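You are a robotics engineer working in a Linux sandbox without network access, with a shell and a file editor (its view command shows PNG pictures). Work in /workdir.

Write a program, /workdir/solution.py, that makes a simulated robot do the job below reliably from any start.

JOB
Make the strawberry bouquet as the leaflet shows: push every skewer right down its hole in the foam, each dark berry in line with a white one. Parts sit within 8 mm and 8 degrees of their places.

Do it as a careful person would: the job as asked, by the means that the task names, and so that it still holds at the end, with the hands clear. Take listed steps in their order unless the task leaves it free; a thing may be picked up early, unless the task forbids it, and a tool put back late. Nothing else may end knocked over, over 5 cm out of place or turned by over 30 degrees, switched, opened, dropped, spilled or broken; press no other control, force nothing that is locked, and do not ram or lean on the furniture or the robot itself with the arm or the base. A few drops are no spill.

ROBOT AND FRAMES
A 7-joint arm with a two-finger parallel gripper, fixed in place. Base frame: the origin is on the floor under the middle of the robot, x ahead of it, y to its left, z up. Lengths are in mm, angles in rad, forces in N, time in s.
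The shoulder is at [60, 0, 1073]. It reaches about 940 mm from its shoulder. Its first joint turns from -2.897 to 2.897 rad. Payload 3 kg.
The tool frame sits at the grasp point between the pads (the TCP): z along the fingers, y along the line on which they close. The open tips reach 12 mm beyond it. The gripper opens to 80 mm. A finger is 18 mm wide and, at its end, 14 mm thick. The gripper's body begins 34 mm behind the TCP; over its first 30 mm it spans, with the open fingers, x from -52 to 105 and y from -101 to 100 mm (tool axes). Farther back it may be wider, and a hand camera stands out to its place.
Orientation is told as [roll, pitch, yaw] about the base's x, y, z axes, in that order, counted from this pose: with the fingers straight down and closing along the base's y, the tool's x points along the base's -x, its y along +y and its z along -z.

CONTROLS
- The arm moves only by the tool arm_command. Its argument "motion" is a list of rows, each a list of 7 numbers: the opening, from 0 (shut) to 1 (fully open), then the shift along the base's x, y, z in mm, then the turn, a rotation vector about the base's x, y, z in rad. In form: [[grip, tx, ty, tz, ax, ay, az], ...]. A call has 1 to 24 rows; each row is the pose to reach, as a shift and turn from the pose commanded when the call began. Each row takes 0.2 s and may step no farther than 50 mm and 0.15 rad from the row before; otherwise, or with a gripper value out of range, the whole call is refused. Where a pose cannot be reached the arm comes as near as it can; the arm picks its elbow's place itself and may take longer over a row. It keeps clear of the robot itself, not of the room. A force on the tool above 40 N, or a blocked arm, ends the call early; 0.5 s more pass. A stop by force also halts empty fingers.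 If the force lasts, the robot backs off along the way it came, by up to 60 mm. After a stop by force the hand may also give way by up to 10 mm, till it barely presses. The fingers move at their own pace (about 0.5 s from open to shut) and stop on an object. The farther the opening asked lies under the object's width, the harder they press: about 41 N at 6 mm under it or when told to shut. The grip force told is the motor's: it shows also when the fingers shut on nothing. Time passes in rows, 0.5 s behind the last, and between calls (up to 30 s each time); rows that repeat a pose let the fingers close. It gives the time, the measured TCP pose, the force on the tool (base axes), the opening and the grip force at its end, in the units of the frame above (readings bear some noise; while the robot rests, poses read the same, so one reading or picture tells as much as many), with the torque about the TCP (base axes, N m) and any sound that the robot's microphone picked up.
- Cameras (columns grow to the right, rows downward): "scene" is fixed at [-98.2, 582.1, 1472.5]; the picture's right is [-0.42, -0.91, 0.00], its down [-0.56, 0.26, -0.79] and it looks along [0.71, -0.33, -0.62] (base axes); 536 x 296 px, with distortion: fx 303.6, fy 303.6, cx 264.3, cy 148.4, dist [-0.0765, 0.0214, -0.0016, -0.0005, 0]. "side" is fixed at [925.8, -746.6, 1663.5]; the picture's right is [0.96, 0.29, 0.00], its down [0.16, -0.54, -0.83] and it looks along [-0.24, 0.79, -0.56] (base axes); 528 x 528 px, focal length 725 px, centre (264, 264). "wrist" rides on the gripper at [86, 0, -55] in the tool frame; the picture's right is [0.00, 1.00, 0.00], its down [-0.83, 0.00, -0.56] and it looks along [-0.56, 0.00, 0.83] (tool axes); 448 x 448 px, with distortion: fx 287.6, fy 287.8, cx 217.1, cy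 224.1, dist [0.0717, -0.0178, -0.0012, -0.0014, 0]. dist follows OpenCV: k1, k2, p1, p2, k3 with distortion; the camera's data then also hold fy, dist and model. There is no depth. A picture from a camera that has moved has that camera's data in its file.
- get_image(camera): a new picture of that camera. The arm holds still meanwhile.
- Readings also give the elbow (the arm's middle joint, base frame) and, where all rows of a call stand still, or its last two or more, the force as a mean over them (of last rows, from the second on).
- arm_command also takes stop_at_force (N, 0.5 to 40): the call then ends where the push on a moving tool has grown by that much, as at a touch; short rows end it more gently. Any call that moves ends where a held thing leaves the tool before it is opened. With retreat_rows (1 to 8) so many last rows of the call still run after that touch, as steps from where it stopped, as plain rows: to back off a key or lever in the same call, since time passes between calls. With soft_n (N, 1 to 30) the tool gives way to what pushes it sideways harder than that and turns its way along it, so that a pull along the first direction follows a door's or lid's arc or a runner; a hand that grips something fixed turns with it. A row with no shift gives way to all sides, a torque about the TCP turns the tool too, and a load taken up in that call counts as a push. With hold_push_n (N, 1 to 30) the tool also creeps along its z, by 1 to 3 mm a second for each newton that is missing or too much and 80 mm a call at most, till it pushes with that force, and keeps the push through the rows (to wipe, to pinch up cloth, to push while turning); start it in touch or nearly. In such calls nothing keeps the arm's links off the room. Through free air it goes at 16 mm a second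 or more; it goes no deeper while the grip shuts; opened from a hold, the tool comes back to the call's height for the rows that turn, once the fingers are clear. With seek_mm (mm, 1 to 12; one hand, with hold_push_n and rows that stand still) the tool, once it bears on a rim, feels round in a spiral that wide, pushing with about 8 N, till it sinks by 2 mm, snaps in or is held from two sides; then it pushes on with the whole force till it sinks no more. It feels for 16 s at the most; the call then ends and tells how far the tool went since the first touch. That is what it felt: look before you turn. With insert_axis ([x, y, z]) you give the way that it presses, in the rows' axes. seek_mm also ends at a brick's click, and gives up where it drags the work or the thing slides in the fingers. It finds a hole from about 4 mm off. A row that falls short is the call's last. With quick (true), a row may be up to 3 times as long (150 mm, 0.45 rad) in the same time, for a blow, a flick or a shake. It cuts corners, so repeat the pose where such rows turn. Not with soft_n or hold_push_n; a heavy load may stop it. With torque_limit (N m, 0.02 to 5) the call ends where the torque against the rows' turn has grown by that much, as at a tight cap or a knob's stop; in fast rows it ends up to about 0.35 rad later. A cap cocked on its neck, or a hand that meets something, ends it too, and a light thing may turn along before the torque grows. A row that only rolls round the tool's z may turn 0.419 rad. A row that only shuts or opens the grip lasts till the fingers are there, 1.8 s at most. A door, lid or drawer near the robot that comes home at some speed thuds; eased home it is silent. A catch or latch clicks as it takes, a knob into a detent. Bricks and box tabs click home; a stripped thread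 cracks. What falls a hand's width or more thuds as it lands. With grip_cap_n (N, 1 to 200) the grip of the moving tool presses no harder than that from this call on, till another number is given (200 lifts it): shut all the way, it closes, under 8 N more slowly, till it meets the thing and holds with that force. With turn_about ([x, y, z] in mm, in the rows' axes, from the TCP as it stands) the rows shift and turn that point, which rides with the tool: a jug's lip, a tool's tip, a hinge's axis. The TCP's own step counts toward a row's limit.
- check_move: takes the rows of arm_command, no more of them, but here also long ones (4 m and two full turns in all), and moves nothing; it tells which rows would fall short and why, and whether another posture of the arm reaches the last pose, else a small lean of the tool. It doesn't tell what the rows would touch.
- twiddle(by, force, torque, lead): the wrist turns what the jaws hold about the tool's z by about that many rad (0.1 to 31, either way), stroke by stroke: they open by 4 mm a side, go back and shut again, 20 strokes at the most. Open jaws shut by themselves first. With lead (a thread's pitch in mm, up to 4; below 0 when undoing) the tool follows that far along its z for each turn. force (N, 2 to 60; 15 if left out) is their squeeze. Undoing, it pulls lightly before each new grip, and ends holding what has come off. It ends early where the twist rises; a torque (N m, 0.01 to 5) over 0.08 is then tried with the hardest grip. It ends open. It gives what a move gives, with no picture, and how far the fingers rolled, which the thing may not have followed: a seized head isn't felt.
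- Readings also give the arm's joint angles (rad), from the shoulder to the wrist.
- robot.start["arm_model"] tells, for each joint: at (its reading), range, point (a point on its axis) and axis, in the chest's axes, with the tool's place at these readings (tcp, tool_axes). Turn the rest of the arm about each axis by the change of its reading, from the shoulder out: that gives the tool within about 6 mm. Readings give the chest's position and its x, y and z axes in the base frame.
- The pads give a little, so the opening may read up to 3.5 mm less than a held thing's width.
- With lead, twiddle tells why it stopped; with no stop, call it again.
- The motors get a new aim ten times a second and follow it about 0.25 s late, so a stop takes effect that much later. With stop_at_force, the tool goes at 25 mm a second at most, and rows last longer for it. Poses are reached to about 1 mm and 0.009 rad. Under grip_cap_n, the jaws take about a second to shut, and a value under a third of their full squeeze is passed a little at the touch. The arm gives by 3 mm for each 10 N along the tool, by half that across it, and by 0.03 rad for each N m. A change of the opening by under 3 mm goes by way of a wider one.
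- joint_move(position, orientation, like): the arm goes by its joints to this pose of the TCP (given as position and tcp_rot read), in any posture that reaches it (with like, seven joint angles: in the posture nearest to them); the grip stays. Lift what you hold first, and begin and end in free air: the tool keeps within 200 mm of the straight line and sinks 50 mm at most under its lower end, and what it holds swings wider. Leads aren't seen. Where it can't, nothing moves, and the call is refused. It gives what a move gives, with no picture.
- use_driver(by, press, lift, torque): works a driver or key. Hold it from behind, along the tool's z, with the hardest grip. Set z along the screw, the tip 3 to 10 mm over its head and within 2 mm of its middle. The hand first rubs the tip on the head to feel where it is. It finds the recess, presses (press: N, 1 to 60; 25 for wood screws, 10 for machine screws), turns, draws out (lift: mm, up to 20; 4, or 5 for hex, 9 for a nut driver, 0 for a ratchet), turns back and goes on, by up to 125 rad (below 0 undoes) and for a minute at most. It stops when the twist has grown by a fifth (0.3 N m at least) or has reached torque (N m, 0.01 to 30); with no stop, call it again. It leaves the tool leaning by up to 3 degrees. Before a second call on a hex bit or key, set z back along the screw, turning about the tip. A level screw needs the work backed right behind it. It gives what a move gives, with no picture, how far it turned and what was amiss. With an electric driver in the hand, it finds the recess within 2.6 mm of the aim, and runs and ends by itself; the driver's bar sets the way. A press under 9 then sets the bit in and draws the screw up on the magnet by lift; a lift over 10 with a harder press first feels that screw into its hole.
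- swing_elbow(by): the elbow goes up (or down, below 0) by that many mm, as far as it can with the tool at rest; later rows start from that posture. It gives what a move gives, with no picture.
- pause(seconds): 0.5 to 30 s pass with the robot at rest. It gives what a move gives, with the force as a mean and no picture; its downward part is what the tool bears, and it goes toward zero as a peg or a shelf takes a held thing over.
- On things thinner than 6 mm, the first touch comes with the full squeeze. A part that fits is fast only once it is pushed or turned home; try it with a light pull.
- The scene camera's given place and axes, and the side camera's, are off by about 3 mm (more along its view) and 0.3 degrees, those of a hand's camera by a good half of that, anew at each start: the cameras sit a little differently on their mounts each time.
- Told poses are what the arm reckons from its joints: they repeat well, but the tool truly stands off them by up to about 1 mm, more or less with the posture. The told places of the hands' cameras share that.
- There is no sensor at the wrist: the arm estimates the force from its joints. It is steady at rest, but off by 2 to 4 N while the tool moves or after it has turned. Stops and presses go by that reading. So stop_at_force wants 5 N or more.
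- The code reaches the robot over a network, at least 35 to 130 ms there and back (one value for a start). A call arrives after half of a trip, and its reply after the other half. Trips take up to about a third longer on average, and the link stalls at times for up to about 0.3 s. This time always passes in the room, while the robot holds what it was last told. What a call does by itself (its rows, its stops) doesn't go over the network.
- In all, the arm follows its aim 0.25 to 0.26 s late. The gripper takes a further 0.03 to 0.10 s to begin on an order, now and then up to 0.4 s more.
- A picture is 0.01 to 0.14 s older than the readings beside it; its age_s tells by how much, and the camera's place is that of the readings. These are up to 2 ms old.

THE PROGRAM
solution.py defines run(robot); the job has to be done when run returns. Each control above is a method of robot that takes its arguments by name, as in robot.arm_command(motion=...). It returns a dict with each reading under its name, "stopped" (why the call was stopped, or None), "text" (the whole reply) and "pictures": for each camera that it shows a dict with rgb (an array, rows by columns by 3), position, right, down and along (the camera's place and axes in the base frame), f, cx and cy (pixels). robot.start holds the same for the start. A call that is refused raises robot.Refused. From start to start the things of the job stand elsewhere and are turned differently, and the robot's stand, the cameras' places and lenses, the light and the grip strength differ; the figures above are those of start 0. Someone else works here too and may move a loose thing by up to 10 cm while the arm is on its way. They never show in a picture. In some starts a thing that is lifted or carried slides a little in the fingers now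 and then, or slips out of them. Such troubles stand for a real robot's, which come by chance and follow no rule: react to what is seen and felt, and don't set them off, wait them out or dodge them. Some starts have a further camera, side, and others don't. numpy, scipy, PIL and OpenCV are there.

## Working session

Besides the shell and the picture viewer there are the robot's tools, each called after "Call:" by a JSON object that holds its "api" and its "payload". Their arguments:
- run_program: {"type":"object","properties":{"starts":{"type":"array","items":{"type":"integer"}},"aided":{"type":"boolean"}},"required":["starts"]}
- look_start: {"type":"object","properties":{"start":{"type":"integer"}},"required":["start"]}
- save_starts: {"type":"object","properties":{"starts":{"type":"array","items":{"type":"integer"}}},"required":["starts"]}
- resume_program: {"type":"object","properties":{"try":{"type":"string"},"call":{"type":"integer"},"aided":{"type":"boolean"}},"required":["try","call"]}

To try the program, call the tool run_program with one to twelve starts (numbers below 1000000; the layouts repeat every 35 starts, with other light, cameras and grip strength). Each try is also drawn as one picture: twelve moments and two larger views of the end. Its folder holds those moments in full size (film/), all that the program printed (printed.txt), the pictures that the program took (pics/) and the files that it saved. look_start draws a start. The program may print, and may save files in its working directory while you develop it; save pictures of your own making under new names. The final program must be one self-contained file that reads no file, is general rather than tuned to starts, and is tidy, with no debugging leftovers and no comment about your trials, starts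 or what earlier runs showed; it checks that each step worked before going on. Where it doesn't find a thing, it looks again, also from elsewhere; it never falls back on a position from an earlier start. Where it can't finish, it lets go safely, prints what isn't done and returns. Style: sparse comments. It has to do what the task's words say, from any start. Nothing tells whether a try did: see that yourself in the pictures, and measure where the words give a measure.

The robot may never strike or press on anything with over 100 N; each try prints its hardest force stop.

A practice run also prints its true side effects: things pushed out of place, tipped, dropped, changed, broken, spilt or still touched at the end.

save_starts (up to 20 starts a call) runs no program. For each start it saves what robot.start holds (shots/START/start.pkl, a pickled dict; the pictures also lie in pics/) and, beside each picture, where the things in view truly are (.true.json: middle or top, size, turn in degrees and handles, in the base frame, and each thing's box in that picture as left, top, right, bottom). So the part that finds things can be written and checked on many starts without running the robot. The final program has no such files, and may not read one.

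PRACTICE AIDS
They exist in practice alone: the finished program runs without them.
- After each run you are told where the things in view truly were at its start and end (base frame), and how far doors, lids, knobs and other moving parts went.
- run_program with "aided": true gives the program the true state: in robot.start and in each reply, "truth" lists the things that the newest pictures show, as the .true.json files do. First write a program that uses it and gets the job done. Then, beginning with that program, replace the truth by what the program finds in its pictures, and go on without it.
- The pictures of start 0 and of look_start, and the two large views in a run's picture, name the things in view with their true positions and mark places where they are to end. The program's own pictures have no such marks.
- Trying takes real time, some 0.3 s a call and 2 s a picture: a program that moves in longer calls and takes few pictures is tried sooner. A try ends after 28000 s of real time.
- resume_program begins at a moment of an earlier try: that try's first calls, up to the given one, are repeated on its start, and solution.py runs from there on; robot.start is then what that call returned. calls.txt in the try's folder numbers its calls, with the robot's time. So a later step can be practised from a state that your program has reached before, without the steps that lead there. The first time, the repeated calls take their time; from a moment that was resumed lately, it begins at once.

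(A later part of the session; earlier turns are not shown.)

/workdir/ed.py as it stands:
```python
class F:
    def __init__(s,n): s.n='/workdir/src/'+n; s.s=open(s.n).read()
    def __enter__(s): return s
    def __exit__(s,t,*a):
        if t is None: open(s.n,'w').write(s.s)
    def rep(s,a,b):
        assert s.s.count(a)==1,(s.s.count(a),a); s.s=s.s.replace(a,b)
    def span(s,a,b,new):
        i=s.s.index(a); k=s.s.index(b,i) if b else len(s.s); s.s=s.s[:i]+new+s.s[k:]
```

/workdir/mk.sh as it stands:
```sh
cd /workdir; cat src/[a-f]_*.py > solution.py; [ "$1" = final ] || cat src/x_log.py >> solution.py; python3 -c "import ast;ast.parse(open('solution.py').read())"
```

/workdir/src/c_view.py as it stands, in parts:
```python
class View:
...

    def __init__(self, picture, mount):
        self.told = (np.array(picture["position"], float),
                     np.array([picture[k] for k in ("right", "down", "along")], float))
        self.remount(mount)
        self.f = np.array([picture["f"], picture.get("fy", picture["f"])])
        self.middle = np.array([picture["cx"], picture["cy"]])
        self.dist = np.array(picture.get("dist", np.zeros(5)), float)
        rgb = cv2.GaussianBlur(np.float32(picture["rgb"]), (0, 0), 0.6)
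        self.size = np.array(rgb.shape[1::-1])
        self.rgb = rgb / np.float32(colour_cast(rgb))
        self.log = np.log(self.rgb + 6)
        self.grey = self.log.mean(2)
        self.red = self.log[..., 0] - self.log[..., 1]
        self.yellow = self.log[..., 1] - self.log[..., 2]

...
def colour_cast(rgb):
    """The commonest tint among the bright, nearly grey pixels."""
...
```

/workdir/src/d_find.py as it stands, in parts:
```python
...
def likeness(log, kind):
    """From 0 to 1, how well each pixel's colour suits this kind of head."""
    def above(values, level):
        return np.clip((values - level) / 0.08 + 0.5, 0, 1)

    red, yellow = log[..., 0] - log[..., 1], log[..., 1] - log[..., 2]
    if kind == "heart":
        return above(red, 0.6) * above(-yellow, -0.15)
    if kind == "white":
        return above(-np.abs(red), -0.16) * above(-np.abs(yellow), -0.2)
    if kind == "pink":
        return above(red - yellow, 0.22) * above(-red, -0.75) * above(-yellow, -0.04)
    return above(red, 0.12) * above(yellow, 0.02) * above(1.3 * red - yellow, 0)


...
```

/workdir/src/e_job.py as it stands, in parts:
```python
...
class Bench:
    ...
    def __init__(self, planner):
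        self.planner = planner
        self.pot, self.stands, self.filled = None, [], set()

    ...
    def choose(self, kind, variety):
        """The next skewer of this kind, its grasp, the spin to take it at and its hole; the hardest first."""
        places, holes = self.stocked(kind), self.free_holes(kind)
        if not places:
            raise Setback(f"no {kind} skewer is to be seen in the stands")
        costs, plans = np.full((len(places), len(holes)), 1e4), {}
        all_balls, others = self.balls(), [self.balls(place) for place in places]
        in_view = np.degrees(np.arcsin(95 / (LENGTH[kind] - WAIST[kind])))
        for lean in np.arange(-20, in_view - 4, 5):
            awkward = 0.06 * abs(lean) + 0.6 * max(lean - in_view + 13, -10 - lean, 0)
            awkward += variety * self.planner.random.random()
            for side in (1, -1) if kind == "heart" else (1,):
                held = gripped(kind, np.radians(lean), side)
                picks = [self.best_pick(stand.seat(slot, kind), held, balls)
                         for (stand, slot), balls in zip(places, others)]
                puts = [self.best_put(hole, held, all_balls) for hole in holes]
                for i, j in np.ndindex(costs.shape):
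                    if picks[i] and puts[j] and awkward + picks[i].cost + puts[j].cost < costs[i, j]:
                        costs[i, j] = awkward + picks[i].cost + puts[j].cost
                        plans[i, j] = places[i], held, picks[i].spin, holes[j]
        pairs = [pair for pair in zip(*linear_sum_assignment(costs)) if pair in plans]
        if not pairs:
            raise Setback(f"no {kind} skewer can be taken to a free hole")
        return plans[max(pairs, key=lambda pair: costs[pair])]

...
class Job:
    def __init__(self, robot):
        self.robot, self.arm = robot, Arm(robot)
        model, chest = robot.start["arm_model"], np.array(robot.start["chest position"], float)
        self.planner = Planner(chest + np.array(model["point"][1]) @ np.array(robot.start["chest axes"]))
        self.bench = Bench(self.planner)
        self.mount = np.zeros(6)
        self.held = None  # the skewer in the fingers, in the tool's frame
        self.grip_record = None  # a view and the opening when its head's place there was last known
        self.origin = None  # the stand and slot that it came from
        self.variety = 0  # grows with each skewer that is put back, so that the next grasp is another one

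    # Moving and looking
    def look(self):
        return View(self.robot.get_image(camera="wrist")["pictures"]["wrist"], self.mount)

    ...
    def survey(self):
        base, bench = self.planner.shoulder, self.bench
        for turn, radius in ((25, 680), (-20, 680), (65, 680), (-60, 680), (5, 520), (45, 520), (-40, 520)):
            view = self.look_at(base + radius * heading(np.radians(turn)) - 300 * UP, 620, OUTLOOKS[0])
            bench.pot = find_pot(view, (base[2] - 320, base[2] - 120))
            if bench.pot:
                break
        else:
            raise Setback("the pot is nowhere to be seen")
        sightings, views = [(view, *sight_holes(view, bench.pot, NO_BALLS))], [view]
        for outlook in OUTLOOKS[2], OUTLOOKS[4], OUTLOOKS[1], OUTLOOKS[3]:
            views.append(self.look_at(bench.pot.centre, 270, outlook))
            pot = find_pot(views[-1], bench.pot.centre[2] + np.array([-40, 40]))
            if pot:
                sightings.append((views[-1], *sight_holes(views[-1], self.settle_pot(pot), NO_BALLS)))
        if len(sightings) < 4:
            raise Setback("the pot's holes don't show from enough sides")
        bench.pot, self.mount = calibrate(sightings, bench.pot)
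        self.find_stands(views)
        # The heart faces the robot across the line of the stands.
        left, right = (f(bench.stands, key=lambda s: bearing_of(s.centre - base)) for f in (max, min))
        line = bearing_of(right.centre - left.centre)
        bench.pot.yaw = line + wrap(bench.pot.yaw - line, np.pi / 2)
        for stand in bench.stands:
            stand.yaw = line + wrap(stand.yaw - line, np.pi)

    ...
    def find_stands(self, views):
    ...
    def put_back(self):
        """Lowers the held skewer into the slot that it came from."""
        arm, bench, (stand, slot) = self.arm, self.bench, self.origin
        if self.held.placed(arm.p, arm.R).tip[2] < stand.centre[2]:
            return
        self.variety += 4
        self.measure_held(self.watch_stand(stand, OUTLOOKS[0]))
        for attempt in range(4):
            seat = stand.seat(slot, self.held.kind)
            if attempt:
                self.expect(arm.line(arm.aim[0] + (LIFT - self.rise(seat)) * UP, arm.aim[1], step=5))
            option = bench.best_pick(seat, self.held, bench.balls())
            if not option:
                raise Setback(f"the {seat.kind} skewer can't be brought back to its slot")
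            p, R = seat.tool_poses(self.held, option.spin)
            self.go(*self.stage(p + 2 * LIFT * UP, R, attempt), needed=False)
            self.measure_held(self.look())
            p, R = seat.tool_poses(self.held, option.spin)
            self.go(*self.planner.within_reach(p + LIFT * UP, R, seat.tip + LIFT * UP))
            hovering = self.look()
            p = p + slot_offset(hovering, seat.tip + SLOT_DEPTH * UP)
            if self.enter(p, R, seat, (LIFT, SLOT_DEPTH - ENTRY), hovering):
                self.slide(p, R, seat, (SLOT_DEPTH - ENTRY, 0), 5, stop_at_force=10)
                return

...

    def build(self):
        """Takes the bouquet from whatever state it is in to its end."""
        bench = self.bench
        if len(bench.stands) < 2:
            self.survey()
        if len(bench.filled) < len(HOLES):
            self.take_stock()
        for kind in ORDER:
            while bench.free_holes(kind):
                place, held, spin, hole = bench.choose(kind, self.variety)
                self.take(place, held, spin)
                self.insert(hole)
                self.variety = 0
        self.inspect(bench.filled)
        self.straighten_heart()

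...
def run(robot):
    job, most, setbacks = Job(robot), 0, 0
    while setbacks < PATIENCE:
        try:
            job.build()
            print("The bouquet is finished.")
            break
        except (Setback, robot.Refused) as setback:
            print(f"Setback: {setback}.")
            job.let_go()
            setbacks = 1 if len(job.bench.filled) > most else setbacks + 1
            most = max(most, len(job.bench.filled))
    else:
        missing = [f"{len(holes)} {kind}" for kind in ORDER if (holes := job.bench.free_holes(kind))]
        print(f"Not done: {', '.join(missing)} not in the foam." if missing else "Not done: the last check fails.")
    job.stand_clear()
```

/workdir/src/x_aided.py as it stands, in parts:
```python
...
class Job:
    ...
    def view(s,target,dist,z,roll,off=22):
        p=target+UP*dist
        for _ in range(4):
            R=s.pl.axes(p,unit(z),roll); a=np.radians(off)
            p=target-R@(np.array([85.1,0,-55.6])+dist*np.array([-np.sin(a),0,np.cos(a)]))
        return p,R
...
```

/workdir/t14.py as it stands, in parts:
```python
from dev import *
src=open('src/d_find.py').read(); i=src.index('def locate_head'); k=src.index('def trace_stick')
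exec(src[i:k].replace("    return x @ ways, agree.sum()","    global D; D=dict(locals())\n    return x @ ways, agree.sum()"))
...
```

```bash
cd /workdir && python3 - <<'EOF'
from ed import F
with F('c_view.py') as f:
    f.rep('def __init__(self, picture, mount):','def __init__(self, picture, mount, cast=None):')
    f.rep('''        self.rgb = rgb / np.float32(colour_cast(rgb))
''','''        self.cast = colour_cast(rgb) if cast is None else cast
        self.rgb = rgb / np.float32(self.cast)
''')
with F('d_find.py') as f:
    f.rep('above(red, 0.12) * above(yellow, 0.02)','above(red, 0.12) * above(yellow, -0.03)')
with F('e_job.py') as f:
    f.rep('''        self.mount = np.zeros(6)
''','''        self.mount, self.cast = np.zeros(6), None
''')
    f.rep('["wrist"], self.mount)','["wrist"], self.mount, self.cast)')
    f.rep('''        self.find_stands(views)
''','''        self.cast = np.median([view.cast for view in views], axis=0)
        self.find_stands(views)
''')
    f.rep('''        self.variety = 0  # grows with each skewer that is put back, so that the next grasp is another one
''','')
    f.rep('''        self.variety += 4
''','')
    f.rep('''    def build(self):
        """Takes the bouquet from whatever state it is in to its end."""''','''    def build(self, variety):
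        """Takes the bouquet from whatever state it is in to its end; variety shuffles the first choice."""''')
    f.rep('bench.choose(kind, self.variety)','bench.choose(kind, variety)')
    f.rep('''                self.variety = 0
''','''                variety = 0
''')
    f.rep('job.build()','job.build(variety=3 * max(setbacks - 1, 0))')
    f.rep('key=lambda pair: costs[pair])]','key=lambda pair: costs[pair] + 5 * variety * self.planner.random.random())]')
EOF
sh mk.sh; awk '$1>84 && $1<92' runs/013_start14/log.txt | sed 's/ q \[.*\]//' | cut -c1-130
```

```text
84.6    51 arm_command go<take [694.6, 94.4, 967.3] F [-1.8, 0.2, -0.8] w 53.6
84.6 PIC 52 look<take w 53.6 terr None
84.6       locate_head ([ 3.  -0.9 -0. ] 0.68)  
86.7    53 arm_command slide<take [696.9, 93.1, 911.1] F [-2.2, 1.6, 0.5] w 53.6
88.5    54 arm_command take [696.8, 93.3, 911.3] F [-2.0, 1.3, 0.3] w 35.0
88.5 PIC 55 look<take w 35.0 terr None
90.7    56 arm_command slide<take [698.4, 93.2, 968.1] F [-1.5, 0.5, -1.9] w 12.7
90.7 PIC 57 look<take w 12.7 terr [  0.1   2.1 -55.7]
90.7       head_drift inf  
90.7       locate_head ([0.1 0.  3.2] 0.54)  
90.7       plan_put (3 cost 0.5 spin 50 short 0)  
91.9 !! 58 arm_command go<look_at<watch_pot<insert [698.2, 93.1, 968.2] F [-1.3, 1.1, -0.8] w 0.0 stopped in row 1: the held thing
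91.9 !! SETBACK the white skewer left the fingers expect<go<look_at<watch_pot<insert []
```

Call:
{"api": "run_program", "payload": {"starts": [23,24,25,26,27,28,29,30,31,32,33,34], "aided": true}}

```text
start 23: the program ran to its end; ended at 474 s after 330 calls; force stops 0; side effects: none; picture: runs/014_start23/film.png
truly, at the start (base frame, mm): weighted tin planter pot middle [631.0, 350.0, 799.0], turned -66.0 degrees; heart pick middle [775.0, 53.0, 857.0], turned -55.0 degrees; pearl berry pop middle [331.0, 519.0, 837.0], turned -34.0 degrees; pearl berry pop middle [456.0, 435.0, 837.0], turned -34.0 degrees; pearl berry pop middle [743.0, 168.0, 837.0], turned -55.0 degrees; pearl berry pop middle [829.0, 45.0, 837.0], turned -55.0 degrees; pink berry pop middle [287.0, 453.0, 819.0], turned -34.0 degrees; dark berry pop middle [721.0, 61.0, 819.0], turned -55.0 degrees; pink berry pop middle [349.0, 411.0, 819.0], turned -34.0 degrees; dark berry pop middle [678.0, 123.0, 819.0], turned -55.0 degrees; pink berry pop middle [411.0, 369.0, 819.0], turned -34.0 degrees; dark berry pop middle [394.0, 477.0, 819.0], turned -34.0 degrees; pink berry pop middle [763.0, 0.0, 819.0], turned -55.0 degrees; dark berry pop middle [786.0, 107.0, 819.0], turned -55.0 degrees; drying stand middle [372.0, 445.0, 753.0], turned -34.0 degrees
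truly, at the end (base frame, mm): weighted tin planter pot middle [632.0, 350.0, 799.0], turned -67.0 degrees; heart pick middle [633.0, 353.0, 933.0], turned -66.0 degrees; pearl berry pop middle [670.0, 336.0, 909.0], turned -98.0 degrees; pearl berry pop middle [616.0, 312.0, 909.0], turned -25.0 degrees; pearl berry pop middle [647.0, 388.0, 909.0], turned -55.0 degrees; pearl berry pop middle [593.0, 365.0, 909.0], turned -59.0 degrees; pink berry pop middle [571.0, 325.0, 886.0], turned -135.0 degrees; dark berry pop middle [608.0, 289.0, 886.0], turned -51.0 degrees; pink berry pop middle [658.0, 290.0, 886.0], turned -23.0 degrees; dark berry pop middle [571.0, 374.0, 886.0], turned 61.0 degrees; pink berry pop middle [606.0, 411.0, 886.0], turned -34.0 degrees; dark berry pop middle [656.0, 411.0, 886.0], turned -119.0 degrees; pink berry pop middle [692.0, 376.0, 886.0], turned -74.0 degrees; dark berry pop middle [692.0, 326.0, 886.0], turned -105.0 degrees
truly, parts that move: pink treat box lid flap turns from 90 (shut) to 0 (open) degrees: 0 at the start, 0 to 0 on the way, 0 at the end
The bouquet is finished.

start 24: the program ran to its end; ended at 464 s after 326 calls; force stops 0; side effects: none; picture: runs/014_start24/film.png
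truly, at the start (base frame, mm): weighted tin planter pot middle [602.0, 312.0, 799.0], turned -24.0 degrees; heart pick middle [857.0, 153.0, 857.0], turned -45.0 degrees; pearl berry pop middle [324.0, 476.0, 837.0], turned -35.0 degrees; pearl berry pop middle [446.0, 390.0, 837.0], turned -35.0 degrees; pearl berry pop middle [806.0, 261.0, 837.0], turned -45.0 degrees; pearl berry pop middle [912.0, 155.0, 837.0], turned -45.0 degrees; pink berry pop middle [278.0, 411.0, 819.0], turned -35.0 degrees; dark berry pop middle [802.0, 152.0, 819.0], turned -45.0 degrees; pink berry pop middle [339.0, 368.0, 819.0], turned -35.0 degrees; dark berry pop middle [749.0, 205.0, 819.0], turned -45.0 degrees; pink berry pop middle [400.0, 325.0, 819.0], turned -35.0 degrees; dark berry pop middle [385.0, 433.0, 819.0], turned -35.0 degrees; pink berry pop middle [855.0, 98.0, 819.0], turned -45.0 degrees; dark berry pop middle [859.0, 208.0, 819.0], turned -45.0 degrees
truly, at the end (base frame, mm): weighted tin planter pot middle [602.0, 312.0, 799.0], turned -24.0 degrees; heart pick middle [602.0, 309.0, 933.0], turned -24.0 degrees; pearl berry pop middle [587.0, 351.0, 909.0], turned -63.0 degrees; pearl berry pop middle [563.0, 298.0, 909.0], turned -114.0 degrees; pearl berry pop middle [640.0, 326.0, 909.0], turned -36.0 degrees; pearl berry pop middle [616.0, 274.0, 909.0], turned -3.0 degrees; pink berry pop middle [629.0, 372.0, 886.0], turned -114.0 degrees; dark berry pop middle [663.0, 335.0, 886.0], turned -126.0 degrees; pink berry pop middle [542.0, 339.0, 886.0], turned -124.0 degrees; dark berry pop middle [625.0, 251.0, 886.0], turned -18.0 degrees; pink berry pop middle [662.0, 285.0, 886.0], turned 9.0 degrees; dark berry pop middle [578.0, 374.0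, 886.0], turned -8.0 degrees; pink berry pop middle [575.0, 252.0, 886.0], turned -42.0 degrees; dark berry pop middle [540.0, 289.0, 886.0], turned 108.0 degrees
truly, parts that move: pink treat box lid flap turns from 90 (shut) to 0 (open) degrees: 0 at the start, 0 to 0 on the way, 0 at the end
The bouquet is finished.

start 25: the program ran to its end; ended at 478 s after 320 calls; force stops 0; side effects: none; picture: runs/014_start25/film.png
truly, at the start (base frame, mm): weighted tin planter pot middle [608.0, 261.0, 799.0], turned -73.0 degrees; heart pick middle [747.0, 18.0, 857.0], turned -56.0 degrees; pearl berry pop middle [496.0, 600.0, 837.0], turned -50.0 degrees; pearl berry pop middle [593.0, 485.0, 837.0], turned -50.0 degrees; pearl berry pop middle [716.0, 134.0, 837.0], turned -56.0 degrees; pearl berry pop middle [801.0, 10.0, 837.0], turned -56.0 degrees; pink berry pop middle [435.0, 548.0, 819.0], turned -50.0 degrees; dark berry pop middle [693.0, 27.0, 819.0], turned -56.0 degrees; pink berry pop middle [483.0, 491.0, 819.0], turned -50.0 degrees; dark berry pop middle [650.0, 89.0, 819.0], turned -56.0 degrees; pink berry pop middle [532.0, 433.0, 819.0], turned -50.0 degrees; dark berry pop middle [545.0, 542.0, 819.0], turned -50.0 degrees; pink berry pop middle [735.0, -35.0, 819.0], turned -56.0 degrees; dark berry pop middle [759.0, 72.0, 819.0], turned -56.0 degrees
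truly, at the end (base frame, mm): weighted tin planter pot middle [608.0, 261.0, 799.0], turned -73.0 degrees; heart pick middle [606.0, 263.0, 933.0], turned -73.0 degrees; pearl berry pop middle [644.0, 242.0, 909.0], turned -115.0 degrees; pearl berry pop middle [627.0, 297.0, 909.0], turned -92.0 degrees; pearl berry pop middle [571.0, 280.0, 909.0], turned -75.0 degrees; pearl berry pop middle [588.0, 225.0, 909.0], turned -3.0 degrees; pink berry pop middle [670.0, 281.0, 886.0], turned 39.0 degrees; dark berry pop middle [638.0, 319.0, 886.0], turned -48.0 degrees; pink berry pop middle [545.0, 242.0, 886.0], turned -119.0 degrees; dark berry pop middle [577.0, 203.0, 886.0], turned -47.0 degrees; pink berry pop middle [627.0, 198.0, 886.0], turned -41.0 degrees; dark berry pop middle [666.0, 230.0, 886.0], turned -155.0 degrees; pink berry pop middle [589.0, 324.0, 886.0], turned -40.0 degrees; dark berry pop middle [550.0, 292.0, 886.0], turned 55.0 degrees
truly, parts that move: light switch rocker turns from -7 (shut) to 7 (open) degrees: 7 at the start, 7 to 7 on the way, 7 at the end; pink treat box lid flap turns from 90 (shut) to 0 (open) degrees: 0 at the start, 0 to 0 on the way, 0 at the end
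The bouquet is finished.

start 26: the program ran to its end; ended at 475 s after 326 calls; force stops 0; side effects: none; picture: runs/014_start26/film.png
truly, at the start (base frame, mm): weighted tin planter pot middle [626.0, 335.0, 799.0], turned -26.0 degrees; heart pick middle [749.0, 74.0, 857.0], turned -49.0 degrees; pearl berry pop middle [347.0, 462.0, 837.0], turned -47.0 degrees; pearl berry pop middle [449.0, 352.0, 837.0], turned -47.0 degrees; pearl berry pop middle [705.0, 186.0, 837.0], turned -49.0 degrees; pearl berry pop middle [804.0, 72.0, 837.0], turned -49.0 degrees; pink berry pop middle [288.0, 408.0, 819.0], turned -47.0 degrees; dark berry pop middle [694.0, 77.0, 819.0], turned -49.0 degrees; pink berry pop middle [339.0, 353.0, 819.0], turned -47.0 degrees; dark berry pop middle [645.0, 134.0, 819.0], turned -49.0 degrees; pink berry pop middle [390.0, 298.0, 819.0], turned -47.0 degrees; dark berry pop middle [398.0, 407.0, 819.0], turned -47.0 degrees; pink berry pop middle [743.0, 20.0, 819.0], turned -49.0 degrees; dark berry pop middle [754.0, 129.0, 819.0], turned -49.0 degrees
truly, at the end (base frame, mm): weighted tin planter pot middle [626.0, 335.0, 799.0], turned -26.0 degrees; heart pick middle [626.0, 337.0, 933.0], turned -26.0 degrees; pearl berry pop middle [639.0, 296.0, 909.0], turned -85.0 degrees; pearl berry pop middle [612.0, 373.0, 909.0], turned -69.0 degrees; pearl berry pop middle [587.0, 321.0, 909.0], turned -107.0 degrees; pearl berry pop middle [664.0, 348.0, 909.0], turned -28.0 degrees; pink berry pop middle [566.0, 363.0, 886.0], turned -163.0 degrees; dark berry pop middle [688.0, 356.0, 886.0], turned -74.0 degrees; pink berry pop middle [597.0, 275.0, 886.0], turned -66.0 degrees; dark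 berry pop middle [564.0, 313.0, 886.0], turned 75.0 degrees; pink berry pop middle [685.0, 306.0, 886.0], turned 27.0 degrees; dark berry pop middle [604.0, 397.0, 886.0], turned -22.0 degrees; pink berry pop middle [654.0, 394.0, 886.0], turned -137.0 degrees; dark berry pop middle [647.0, 273.0, 886.0], turned 41.0 degrees
truly, parts that move: pink treat box lid flap turns from 90 (shut) to 0 (open) degrees: 0 at the start, 0 to 0 on the way, 0 at the end
The bouquet is finished.

start 27: the program ran to its end; ended at 460 s after 325 calls; force stops 0; side effects: none; picture: runs/014_start27/film.png
truly, at the start (base frame, mm): weighted tin planter pot middle [642.0, 274.0, 799.0], turned -36.0 degrees; heart pick middle [847.0, 91.0, 857.0], turned -36.0 degrees; pearl berry pop middle [422.0, 506.0, 837.0], turned -44.0 degrees; pearl berry pop middle [529.0, 401.0, 837.0], turned -44.0 degrees; pearl berry pop middle [779.0, 190.0, 837.0], turned -36.0 degrees; pearl berry pop middle [900.0, 102.0, 837.0], turned -36.0 degrees; pink berry pop middle [366.0, 449.0, 819.0], turned -44.0 degrees; dark berry pop middle [792.0, 82.0, 819.0], turned -36.0 degrees; pink berry pop middle [420.0, 397.0, 819.0], turned -44.0 degrees; dark berry pop middle [732.0, 126.0, 819.0], turned -36.0 degrees; pink berry pop middle [473.0, 344.0, 819.0], turned -44.0 degrees; dark berry pop middle [476.0, 454.0, 819.0], turned -44.0 degrees; pink berry pop middle [853.0, 37.0, 819.0], turned -36.0 degrees; dark berry pop middle [840.0, 146.0, 819.0], turned -36.0 degrees
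truly, at the end (base frame, mm): weighted tin planter pot middle [643.0, 274.0, 799.0], turned -36.0 degrees; heart pick middle [645.0, 275.0, 933.0], turned -35.0 degrees; pearl berry pop middle [602.0, 267.0, 909.0], turned -147.0 degrees; pearl berry pop middle [683.0, 280.0, 909.0], turned -78.0 degrees; pearl berry pop middle [637.0, 314.0, 909.0], turned -5.0 degrees; pearl berry pop middle [649.0, 233.0, 909.0], turned -4.0 degrees; pink berry pop middle [696.0, 235.0, 886.0], turned 17.0 degrees; dark berry pop middle [633.0, 339.0, 886.0], turned 16.0 degrees; pink berry pop middle [682.0, 326.0, 886.0], turned -169.0 degrees; dark berry pop middle [654.0, 209.0, 886.0], turned -29.0 degrees; pink berry pop middle [590.0, 312.0, 886.0], turned 6.0 degrees; dark berry pop middle [707.0, 284.0, 886.0], turned -102.0 degrees; pink berry pop middle [604.0, 221.0, 886.0], turned 107.0 degrees; dark berry pop middle [578.0, 264.0, 886.0], turned 92.0 degrees
truly, parts that move: pink treat box lid flap turns from 90 (shut) to 0 (open) degrees: 0 at the start, 0 to 0 on the way, 0 at the end
The bouquet is finished.

start 28: the program ran to its end; ended at 472 s after 321 calls; force stops 0; side effects: none; picture: runs/014_start28/film.png
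truly, at the start (base frame, mm): weighted tin planter pot middle [606.0, 301.0, 799.0], turned -75.0 degrees; heart pick middle [748.0, -3.0, 857.0], turned -78.0 degrees; pearl berry pop middle [410.0, 561.0, 837.0], turned -45.0 degrees; pearl berry pop middle [516.0, 455.0, 837.0], turned -45.0 degrees; pearl berry pop middle [764.0, 116.0, 837.0], turned -78.0 degrees; pearl berry pop middle [795.0, -31.0, 837.0], turned -78.0 degrees; pink berry pop middle [353.0, 505.0, 819.0], turned -45.0 degrees; dark berry pop middle [701.0, 26.0, 819.0], turned -78.0 degrees; pink berry pop middle [407.0, 452.0, 819.0], turned -45.0 degrees; dark berry pop middle [686.0, 99.0, 819.0], turned -78.0 degrees; pink berry pop middle [460.0, 399.0, 819.0], turned -45.0 degrees; dark berry pop middle [463.0, 508.0, 819.0], turned -45.0 degrees; pink berry pop middle [716.0, -48.0, 819.0], turned -78.0 degrees; dark berry pop middle [779.0, 42.0, 819.0], turned -78.0 degrees; drying stand middle [435.0, 480.0, 753.0], turned -45.0 degrees
truly, at the end (base frame, mm): weighted tin planter pot middle [606.0, 301.0, 799.0], turned -75.0 degrees; heart pick middle [606.0, 303.0, 933.0], turned -75.0 degrees; pearl berry pop middle [570.0, 322.0, 909.0], turned -25.0 degrees; pearl berry pop middle [641.0, 281.0, 909.0], turned -97.0 degrees; pearl berry pop middle [585.0, 266.0, 909.0], turned -34.0 degrees; pearl berry pop middle [627.0, 337.0, 909.0], turned -72.0 degrees; pink berry pop middle [669.0, 318.0, 886.0], turned 36.0 degrees; dark berry pop middle [573.0, 245.0, 886.0], turned -59.0 degrees; pink berry pop middle [542.0, 285.0, 886.0], turned -113.0 degrees; dark berry pop middle [549.0, 335.0, 886.0], turned 5.0 degrees; pink berry pop middle [589.0, 365.0, 886.0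], turned -43.0 degrees; dark berry pop middle [639.0, 358.0, 886.0], turned -71.0 degrees; pink berry pop middle [622.0, 238.0, 886.0], turned -42.0 degrees; dark berry pop middle [662.0, 269.0, 886.0], turned -145.0 degrees
truly, parts that move: pink treat box lid flap turns from 90 (shut) to 0 (open) degrees: 0 at the start, 0 to 0 on the way, 0 at the end; light switch rocker turns from -7 (shut) to 7 (open) degrees: 7 at the start, 7 to 7 on the way, 7 at the end
The bouquet is finished.

start 29: the program ran to its end; ended at 500 s after 325 calls; force stops 0; side effects: none; picture: runs/014_start29/film.png
truly, at the start (base frame, mm): weighted tin planter pot middle [581.0, 298.0, 799.0], turned -68.0 degrees; heart pick middle [790.0, -2.0, 857.0], turned -34.0 degrees; pearl berry pop middle [433.0, 624.0, 837.0], turned -33.0 degrees; pearl berry pop middle [559.0, 543.0, 837.0], turned -33.0 degrees; pearl berry pop middle [720.0, 94.0, 837.0], turned -34.0 degrees; pearl berry pop middle [843.0, 10.0, 837.0], turned -34.0 degrees; pink berry pop middle [390.0, 557.0, 819.0], turned -33.0 degrees; dark berry pop middle [736.0, -14.0, 819.0], turned -34.0 degrees; pink berry pop middle [453.0, 516.0, 819.0], turned -33.0 degrees; dark berry pop middle [674.0, 29.0, 819.0], turned -34.0 degrees; pink berry pop middle [516.0, 476.0, 819.0], turned -33.0 degrees; dark berry pop middle [496.0, 584.0, 819.0], turned -33.0 degrees; pink berry pop middle [798.0, -56.0, 819.0], turned -34.0 degrees; dark berry pop middle [781.0, 52.0, 819.0], turned -34.0 degrees
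truly, at the end (base frame, mm): weighted tin planter pot middle [581.0, 298.0, 799.0], turned -68.0 degrees; heart pick middle [578.0, 299.0, 933.0], turned -68.0 degrees; pearl berry pop middle [619.0, 283.0, 909.0], turned -104.0 degrees; pearl berry pop middle [596.0, 336.0, 909.0], turned -66.0 degrees; pearl berry pop middle [564.0, 261.0, 909.0], turned 12.0 degrees; pearl berry pop middle [543.0, 314.0, 909.0], turned -41.0 degrees; pink berry pop middle [520.0, 274.0, 886.0], turned -136.0 degrees; dark berry pop middle [641.0, 273.0, 886.0], turned -84.0 degrees; pink berry pop middle [642.0, 322.0, 886.0], turned 74.0 degrees; dark berry pop middle [606.0, 359.0, 886.0], turned 33.0 degrees; pink berry pop middle [605.0, 237.0, 886.0], turned -6.0 degrees; dark berry pop middle [555.0, 238.0, 886.0], turned -47.0 degrees; pink berry pop middle [557.0, 359.0, 886.0], turned 70.0 degrees; dark berry pop middle [521.0, 324.0, 886.0], turned 86.0 degrees
truly, parts that move: light switch rocker turns from -7 (shut) to 7 (open) degrees: 7 at the start, 7 to 7 on the way, 7 at the end; pink treat box lid flap turns from 90 (shut) to 0 (open) degrees: 0 at the start, 0 to 0 on the way, 0 at the end
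The bouquet is finished.

start 30: the program ran to its end; ended at 462 s after 324 calls; force stops 0; side effects: none; picture: runs/014_start30/film.png
truly, at the start (base frame, mm): weighted tin planter pot middle [634.0, 268.0, 799.0], turned -81.0 degrees; heart pick middle [762.0, -7.0, 857.0], turned -51.0 degrees; pearl berry pop middle [427.0, 568.0, 837.0], turned -27.0 degrees; pearl berry pop middle [561.0, 501.0, 837.0], turned -27.0 degrees; pearl berry pop middle [721.0, 106.0, 837.0], turned -51.0 degrees; pearl berry pop middle [817.0, -10.0, 837.0], turned -50.0 degrees; pink berry pop middle [391.0, 497.0, 819.0], turned -27.0 degrees; dark berry pop middle [707.0, -3.0, 819.0], turned -50.0 degrees; pink berry pop middle [458.0, 463.0, 819.0], turned -27.0 degrees; dark berry pop middle [660.0, 55.0, 819.0], turned -50.0 degrees; pink berry pop middle [525.0, 429.0, 819.0], turned -27.0 degrees; dark berry pop middle [494.0, 535.0, 819.0], turned -27.0 degrees; pink berry pop middle [755.0, -61.0, 819.0], turned -51.0 degrees; dark berry pop middle [769.0, 48.0, 819.0], turned -50.0 degrees
truly, at the end (base frame, mm): weighted tin planter pot middle [634.0, 268.0, 799.0], turned -81.0 degrees; heart pick middle [634.0, 271.0, 933.0], turned -81.0 degrees; pearl berry pop middle [667.0, 244.0, 909.0], turned -103.0 degrees; pearl berry pop middle [600.0, 292.0, 909.0], turned 0.0 degrees; pearl berry pop middle [658.0, 301.0, 909.0], turned -70.0 degrees; pearl berry pop middle [609.0, 235.0, 909.0], turned 0.0 degrees; pink berry pop middle [698.0, 279.0, 886.0], turned 42.0 degrees; dark berry pop middle [595.0, 215.0, 886.0], turned -56.0 degrees; pink berry pop middle [569.0, 258.0, 886.0], turned -119.0 degrees; dark berry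 pop middle [581.0, 307.0, 886.0], turned 46.0 degrees; pink berry pop middle [644.0, 203.0, 886.0], turned -27.0 degrees; dark berry pop middle [672.0, 321.0, 886.0], turned -41.0 degrees; pink berry pop middle [623.0, 333.0, 886.0], turned -46.0 degrees; dark berry pop middle [687.0, 230.0, 886.0], turned -123.0 degrees
truly, parts that move: light switch rocker turns from -7 (shut) to 7 (open) degrees: 7 at the start, 7 to 7 on the way, 7 at the end; pink treat box lid flap turns from 90 (shut) to 0 (open) degrees: 0 at the start, 0 to 0 on the way, 0 at the end
The bouquet is finished.

start 31: the program ran to its end; ended at 542 s after 358 calls; force stops 0; side effects: none; picture: runs/014_start31/film.png
truly, at the start (base frame, mm): weighted tin planter pot middle [603.0, 284.0, 799.0], turned -50.0 degrees; heart pick middle [760.0, 30.0, 857.0], turned -21.0 degrees; pearl berry pop middle [381.0, 476.0, 837.0], turned -49.0 degrees; pearl berry pop middle [479.0, 362.0, 837.0], turned -49.0 degrees; pearl berry pop middle [668.0, 107.0, 837.0], turned -21.0 degrees; pearl berry pop middle [809.0, 55.0, 837.0], turned -21.0 degrees; pink berry pop middle [321.0, 424.0, 819.0], turned -49.0 degrees; dark berry pop middle [710.0, 6.0, 819.0], turned -21.0 degrees; pink berry pop middle [369.0, 367.0, 819.0], turned -49.0 degrees; dark berry pop middle [640.0, 33.0, 819.0], turned -21.0 degrees; pink berry pop middle [418.0, 310.0, 819.0], turned -49.0 degrees; dark berry pop middle [430.0, 419.0, 819.0], turned -49.0 degrees; pink berry pop middle [780.0, -20.0, 819.0], turned -21.0 degrees; dark berry pop middle [738.0, 81.0, 819.0], turned -21.0 degrees
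truly, at the end (base frame, mm): weighted tin planter pot middle [604.0, 284.0, 799.0], turned -50.0 degrees; heart pick middle [606.0, 286.0, 933.0], turned -50.0 degrees; pearl berry pop middle [563.0, 288.0, 909.0], turned -170.0 degrees; pearl berry pop middle [600.0, 244.0, 909.0], turned -27.0 degrees; pearl berry pop middle [608.0, 325.0, 909.0], turned -19.0 degrees; pearl berry pop middle [644.0, 281.0, 909.0], turned -21.0 degrees; pink berry pop middle [554.0, 242.0, 886.0], turned -121.0 degrees; dark berry pop middle [538.0, 290.0, 886.0], turned 96.0 degrees; pink berry pop middle [646.0, 234.0, 886.0], turned -18.0 degrees; dark berry pop middle [669.0, 279.0, 886.0], turned 100.0 degrees; pink berry pop middle [654.0, 326.0, 886.0], turned 73.0 degrees; dark berry pop middle [609.0, 350.0, 886.0], turned -28.0 degrees; pink berry pop middle [561.0, 335.0, 886.0], turned 90.0 degrees; dark berry pop middle [598.0, 219.0, 886.0], turned 21.0 degrees
truly, parts that move: pink treat box lid flap turns from 90 (shut) to 0 (open) degrees: 0 at the start, 0 to 0 on the way, 0 at the end
Setback: the white skewer left the fingers.
The bouquet is finished.

start 32: the program ran to its end; ended at 513 s after 348 calls; force stops 0; side effects: none; picture: runs/014_start32/film.png
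truly, at the start (base frame, mm): weighted tin planter pot middle [639.0, 338.0, 799.0], turned -27.0 degrees; heart pick middle [814.0, 81.0, 857.0], turned -34.0 degrees; pearl berry pop middle [407.0, 569.0, 837.0], turned -26.0 degrees; pearl berry pop middle [542.0, 503.0, 837.0], turned -26.0 degrees; pearl berry pop middle [743.0, 177.0, 837.0], turned -34.0 degrees; pearl berry pop middle [868.0, 93.0, 837.0], turned -34.0 degrees; pink berry pop middle [372.0, 497.0, 819.0], turned -26.0 degrees; dark berry pop middle [761.0, 69.0, 819.0], turned -34.0 degrees; pink berry pop middle [439.0, 464.0, 819.0], turned -26.0 degrees; dark berry pop middle [698.0, 110.0, 819.0], turned -34.0 degrees; pink berry pop middle [506.0, 431.0, 819.0], turned -26.0 degrees; dark berry pop middle [474.0, 536.0, 819.0], turned -26.0 degrees; pink berry pop middle [823.0, 27.0, 819.0], turned -34.0 degrees; dark berry pop middle [805.0, 135.0, 819.0], turned -34.0 degrees; drying stand middle [457.0, 501.0, 753.0], turned -26.0 degrees
truly, at the end (base frame, mm): weighted tin planter pot middle [640.0, 339.0, 799.0], turned -27.0 degrees; heart pick middle [639.0, 337.0, 933.0], turned -27.0 degrees; pearl berry pop middle [601.0, 327.0, 909.0], turned -130.0 degrees; pearl berry pop middle [628.0, 378.0, 909.0], turned -34.0 degrees; pearl berry pop middle [653.0, 300.0, 909.0], turned 54.0 degrees; pearl berry pop middle [679.0, 351.0, 909.0], turned 11.0 degrees; pink berry pop middle [699.0, 309.0, 886.0], turned -5.0 degrees; dark berry pop middle [703.0, 359.0, 886.0], turned -77.0 degrees; pink berry pop middle [582.0, 369.0, 886.0], turned -114.0 degrees; dark berry pop middle [621.0, 402.0, 886.0], turned 25.0 degrees; pink berry pop middle [611.0, 281.0, 886.0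], turned -54.0 degrees; dark berry pop middle [661.0, 277.0, 886.0], turned -2.0 degrees; pink berry pop middle [671.0, 397.0, 886.0], turned -137.0 degrees; dark berry pop middle [578.0, 319.0, 886.0], turned 104.0 degrees
truly, parts that move: pink treat box lid flap turns from 90 (shut) to 0 (open) degrees: 0 at the start, 0 to 0 on the way, 0 at the end; light switch rocker turns from -7 (shut) to 7 (open) degrees: 7 at the start, 7 to 7 on the way, 7 at the end
Setback: the pink skewer left the fingers.
The bouquet is finished.

start 33: the program ran to its end; ended at 516 s after 365 calls; force stops 0; side effects: none; picture: runs/014_start33/film.png
truly, at the start (base frame, mm): weighted tin planter pot middle [630.0, 352.0, 799.0], turned -26.0 degrees; heart pick middle [833.0, 190.0, 857.0], turned -49.0 degrees; pearl berry pop middle [304.0, 513.0, 837.0], turned -19.0 degrees; pearl berry pop middle [446.0, 464.0, 837.0], turned -19.0 degrees; pearl berry pop middle [788.0, 301.0, 837.0], turned -49.0 degrees; pearl berry pop middle [887.0, 189.0, 837.0], turned -48.0 degrees; pink berry pop middle [279.0, 437.0, 819.0], turned -19.0 degrees; dark berry pop middle [778.0, 192.0, 819.0], turned -48.0 degrees; pink berry pop middle [350.0, 413.0, 819.0], turned -19.0 degrees; dark berry pop middle [728.0, 248.0, 819.0], turned -48.0 degrees; pink berry pop middle [421.0, 389.0, 819.0], turned -19.0 degrees; dark berry pop middle [375.0, 489.0, 819.0], turned -19.0 degrees; pink berry pop middle [827.0, 136.0, 819.0], turned -48.0 degrees; dark berry pop middle [837.0, 245.0, 819.0], turned -48.0 degrees; drying stand middle [363.0, 451.0, 753.0], turned -19.0 degrees
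truly, at the end (base frame, mm): weighted tin planter pot middle [630.0, 352.0, 799.0], turned -26.0 degrees; heart pick middle [630.0, 353.0, 933.0], turned -26.0 degrees; pearl berry pop middle [616.0, 390.0, 909.0], turned -35.0 degrees; pearl berry pop middle [591.0, 338.0, 909.0], turned -112.0 degrees; pearl berry pop middle [669.0, 364.0, 909.0], turned -72.0 degrees; pearl berry pop middle [643.0, 313.0, 909.0], turned -15.0 degrees; pink berry pop middle [601.0, 293.0, 886.0], turned -95.0 degrees; dark berry pop middle [568.0, 330.0, 886.0], turned 84.0 degrees; pink berry pop middle [571.0, 380.0, 886.0], turned -116.0 degrees; dark berry pop middle [692.0, 373.0, 886.0], turned 154.0 degrees; pink berry pop middle [689.0, 323.0, 886.0], turned 26.0 degrees; dark berry pop middle [608.0, 413.0, 886.0], turned 0.0 degrees; pink berry pop middle [659.0, 410.0, 886.0], turned -146.0 degrees; dark berry pop middle [651.0, 290.0, 886.0], turned 8.0 degrees
truly, parts that move: pink treat box lid flap turns from 90 (shut) to 0 (open) degrees: 0 at the start, 0 to 0 on the way, 0 at the end
Setback: the white skewer left the fingers.
Setback: the white skewer left the fingers.
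The bouquet is finished.

start 34: the program ran to its end; ended at 498 s after 333 calls; force stops 0; side effects: none; picture: runs/014_start34/film.png
truly, at the start (base frame, mm): weighted tin planter pot middle [661.0, 289.0, 799.0], turned -60.0 degrees; heart pick middle [841.0, 55.0, 857.0], turned -22.0 degrees; pearl berry pop middle [504.0, 585.0, 837.0], turned -50.0 degrees; pearl berry pop middle [601.0, 471.0, 837.0], turned -50.0 degrees; pearl berry pop middle [751.0, 134.0, 837.0], turned -22.0 degrees; pearl berry pop middle [890.0, 79.0, 837.0], turned -22.0 degrees; pink berry pop middle [443.0, 533.0, 819.0], turned -50.0 degrees; dark berry pop middle [791.0, 32.0, 819.0], turned -22.0 degrees; pink berry pop middle [492.0, 476.0, 819.0], turned -50.0 degrees; dark berry pop middle [721.0, 61.0, 819.0], turned -22.0 degrees; pink berry pop middle [540.0, 419.0, 819.0], turned -50.0 degrees; dark berry pop middle [553.0, 528.0, 819.0], turned -50.0 degrees; pink berry pop middle [860.0, 4.0, 819.0], turned -22.0 degrees; dark berry pop middle [821.0, 107.0, 819.0], turned -22.0 degrees
truly, at the end (base frame, mm): weighted tin planter pot middle [662.0, 289.0, 799.0], turned -60.0 degrees; heart pick middle [663.0, 291.0, 933.0], turned -60.0 degrees; pearl berry pop middle [673.0, 329.0, 909.0], turned -89.0 degrees; pearl berry pop middle [622.0, 300.0, 909.0], turned -161.0 degrees; pearl berry pop middle [702.0, 279.0, 909.0], turned -32.0 degrees; pearl berry pop middle [651.0, 250.0, 909.0], turned 9.0 degrees; pink berry pop middle [629.0, 347.0, 886.0], turned -62.0 degrees; dark berry pop middle [725.0, 272.0, 886.0], turned -22.0 degrees; pink berry pop middle [719.0, 322.0, 886.0], turned -150.0 degrees; dark berry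 pop middle [599.0, 307.0, 886.0], turned 104.0 degrees; pink berry pop middle [694.0, 232.0, 886.0], turned -48.0 degrees; dark berry pop middle [644.0, 226.0, 886.0], turned -55.0 degrees; pink berry pop middle [605.0, 257.0, 886.0], turned -117.0 degrees; dark berry pop middle [679.0, 353.0, 886.0], turned -28.0 degrees
truly, parts that move: light switch rocker turns from -7 (shut) to 7 (open) degrees: 7 at the start, 7 to 7 on the way, 7 at the end; pink treat box lid flap turns from 90 (shut) to 0 (open) degrees: 0 at the start, 0 to 0 on the way, 0 at the end
The bouquet is finished.
```

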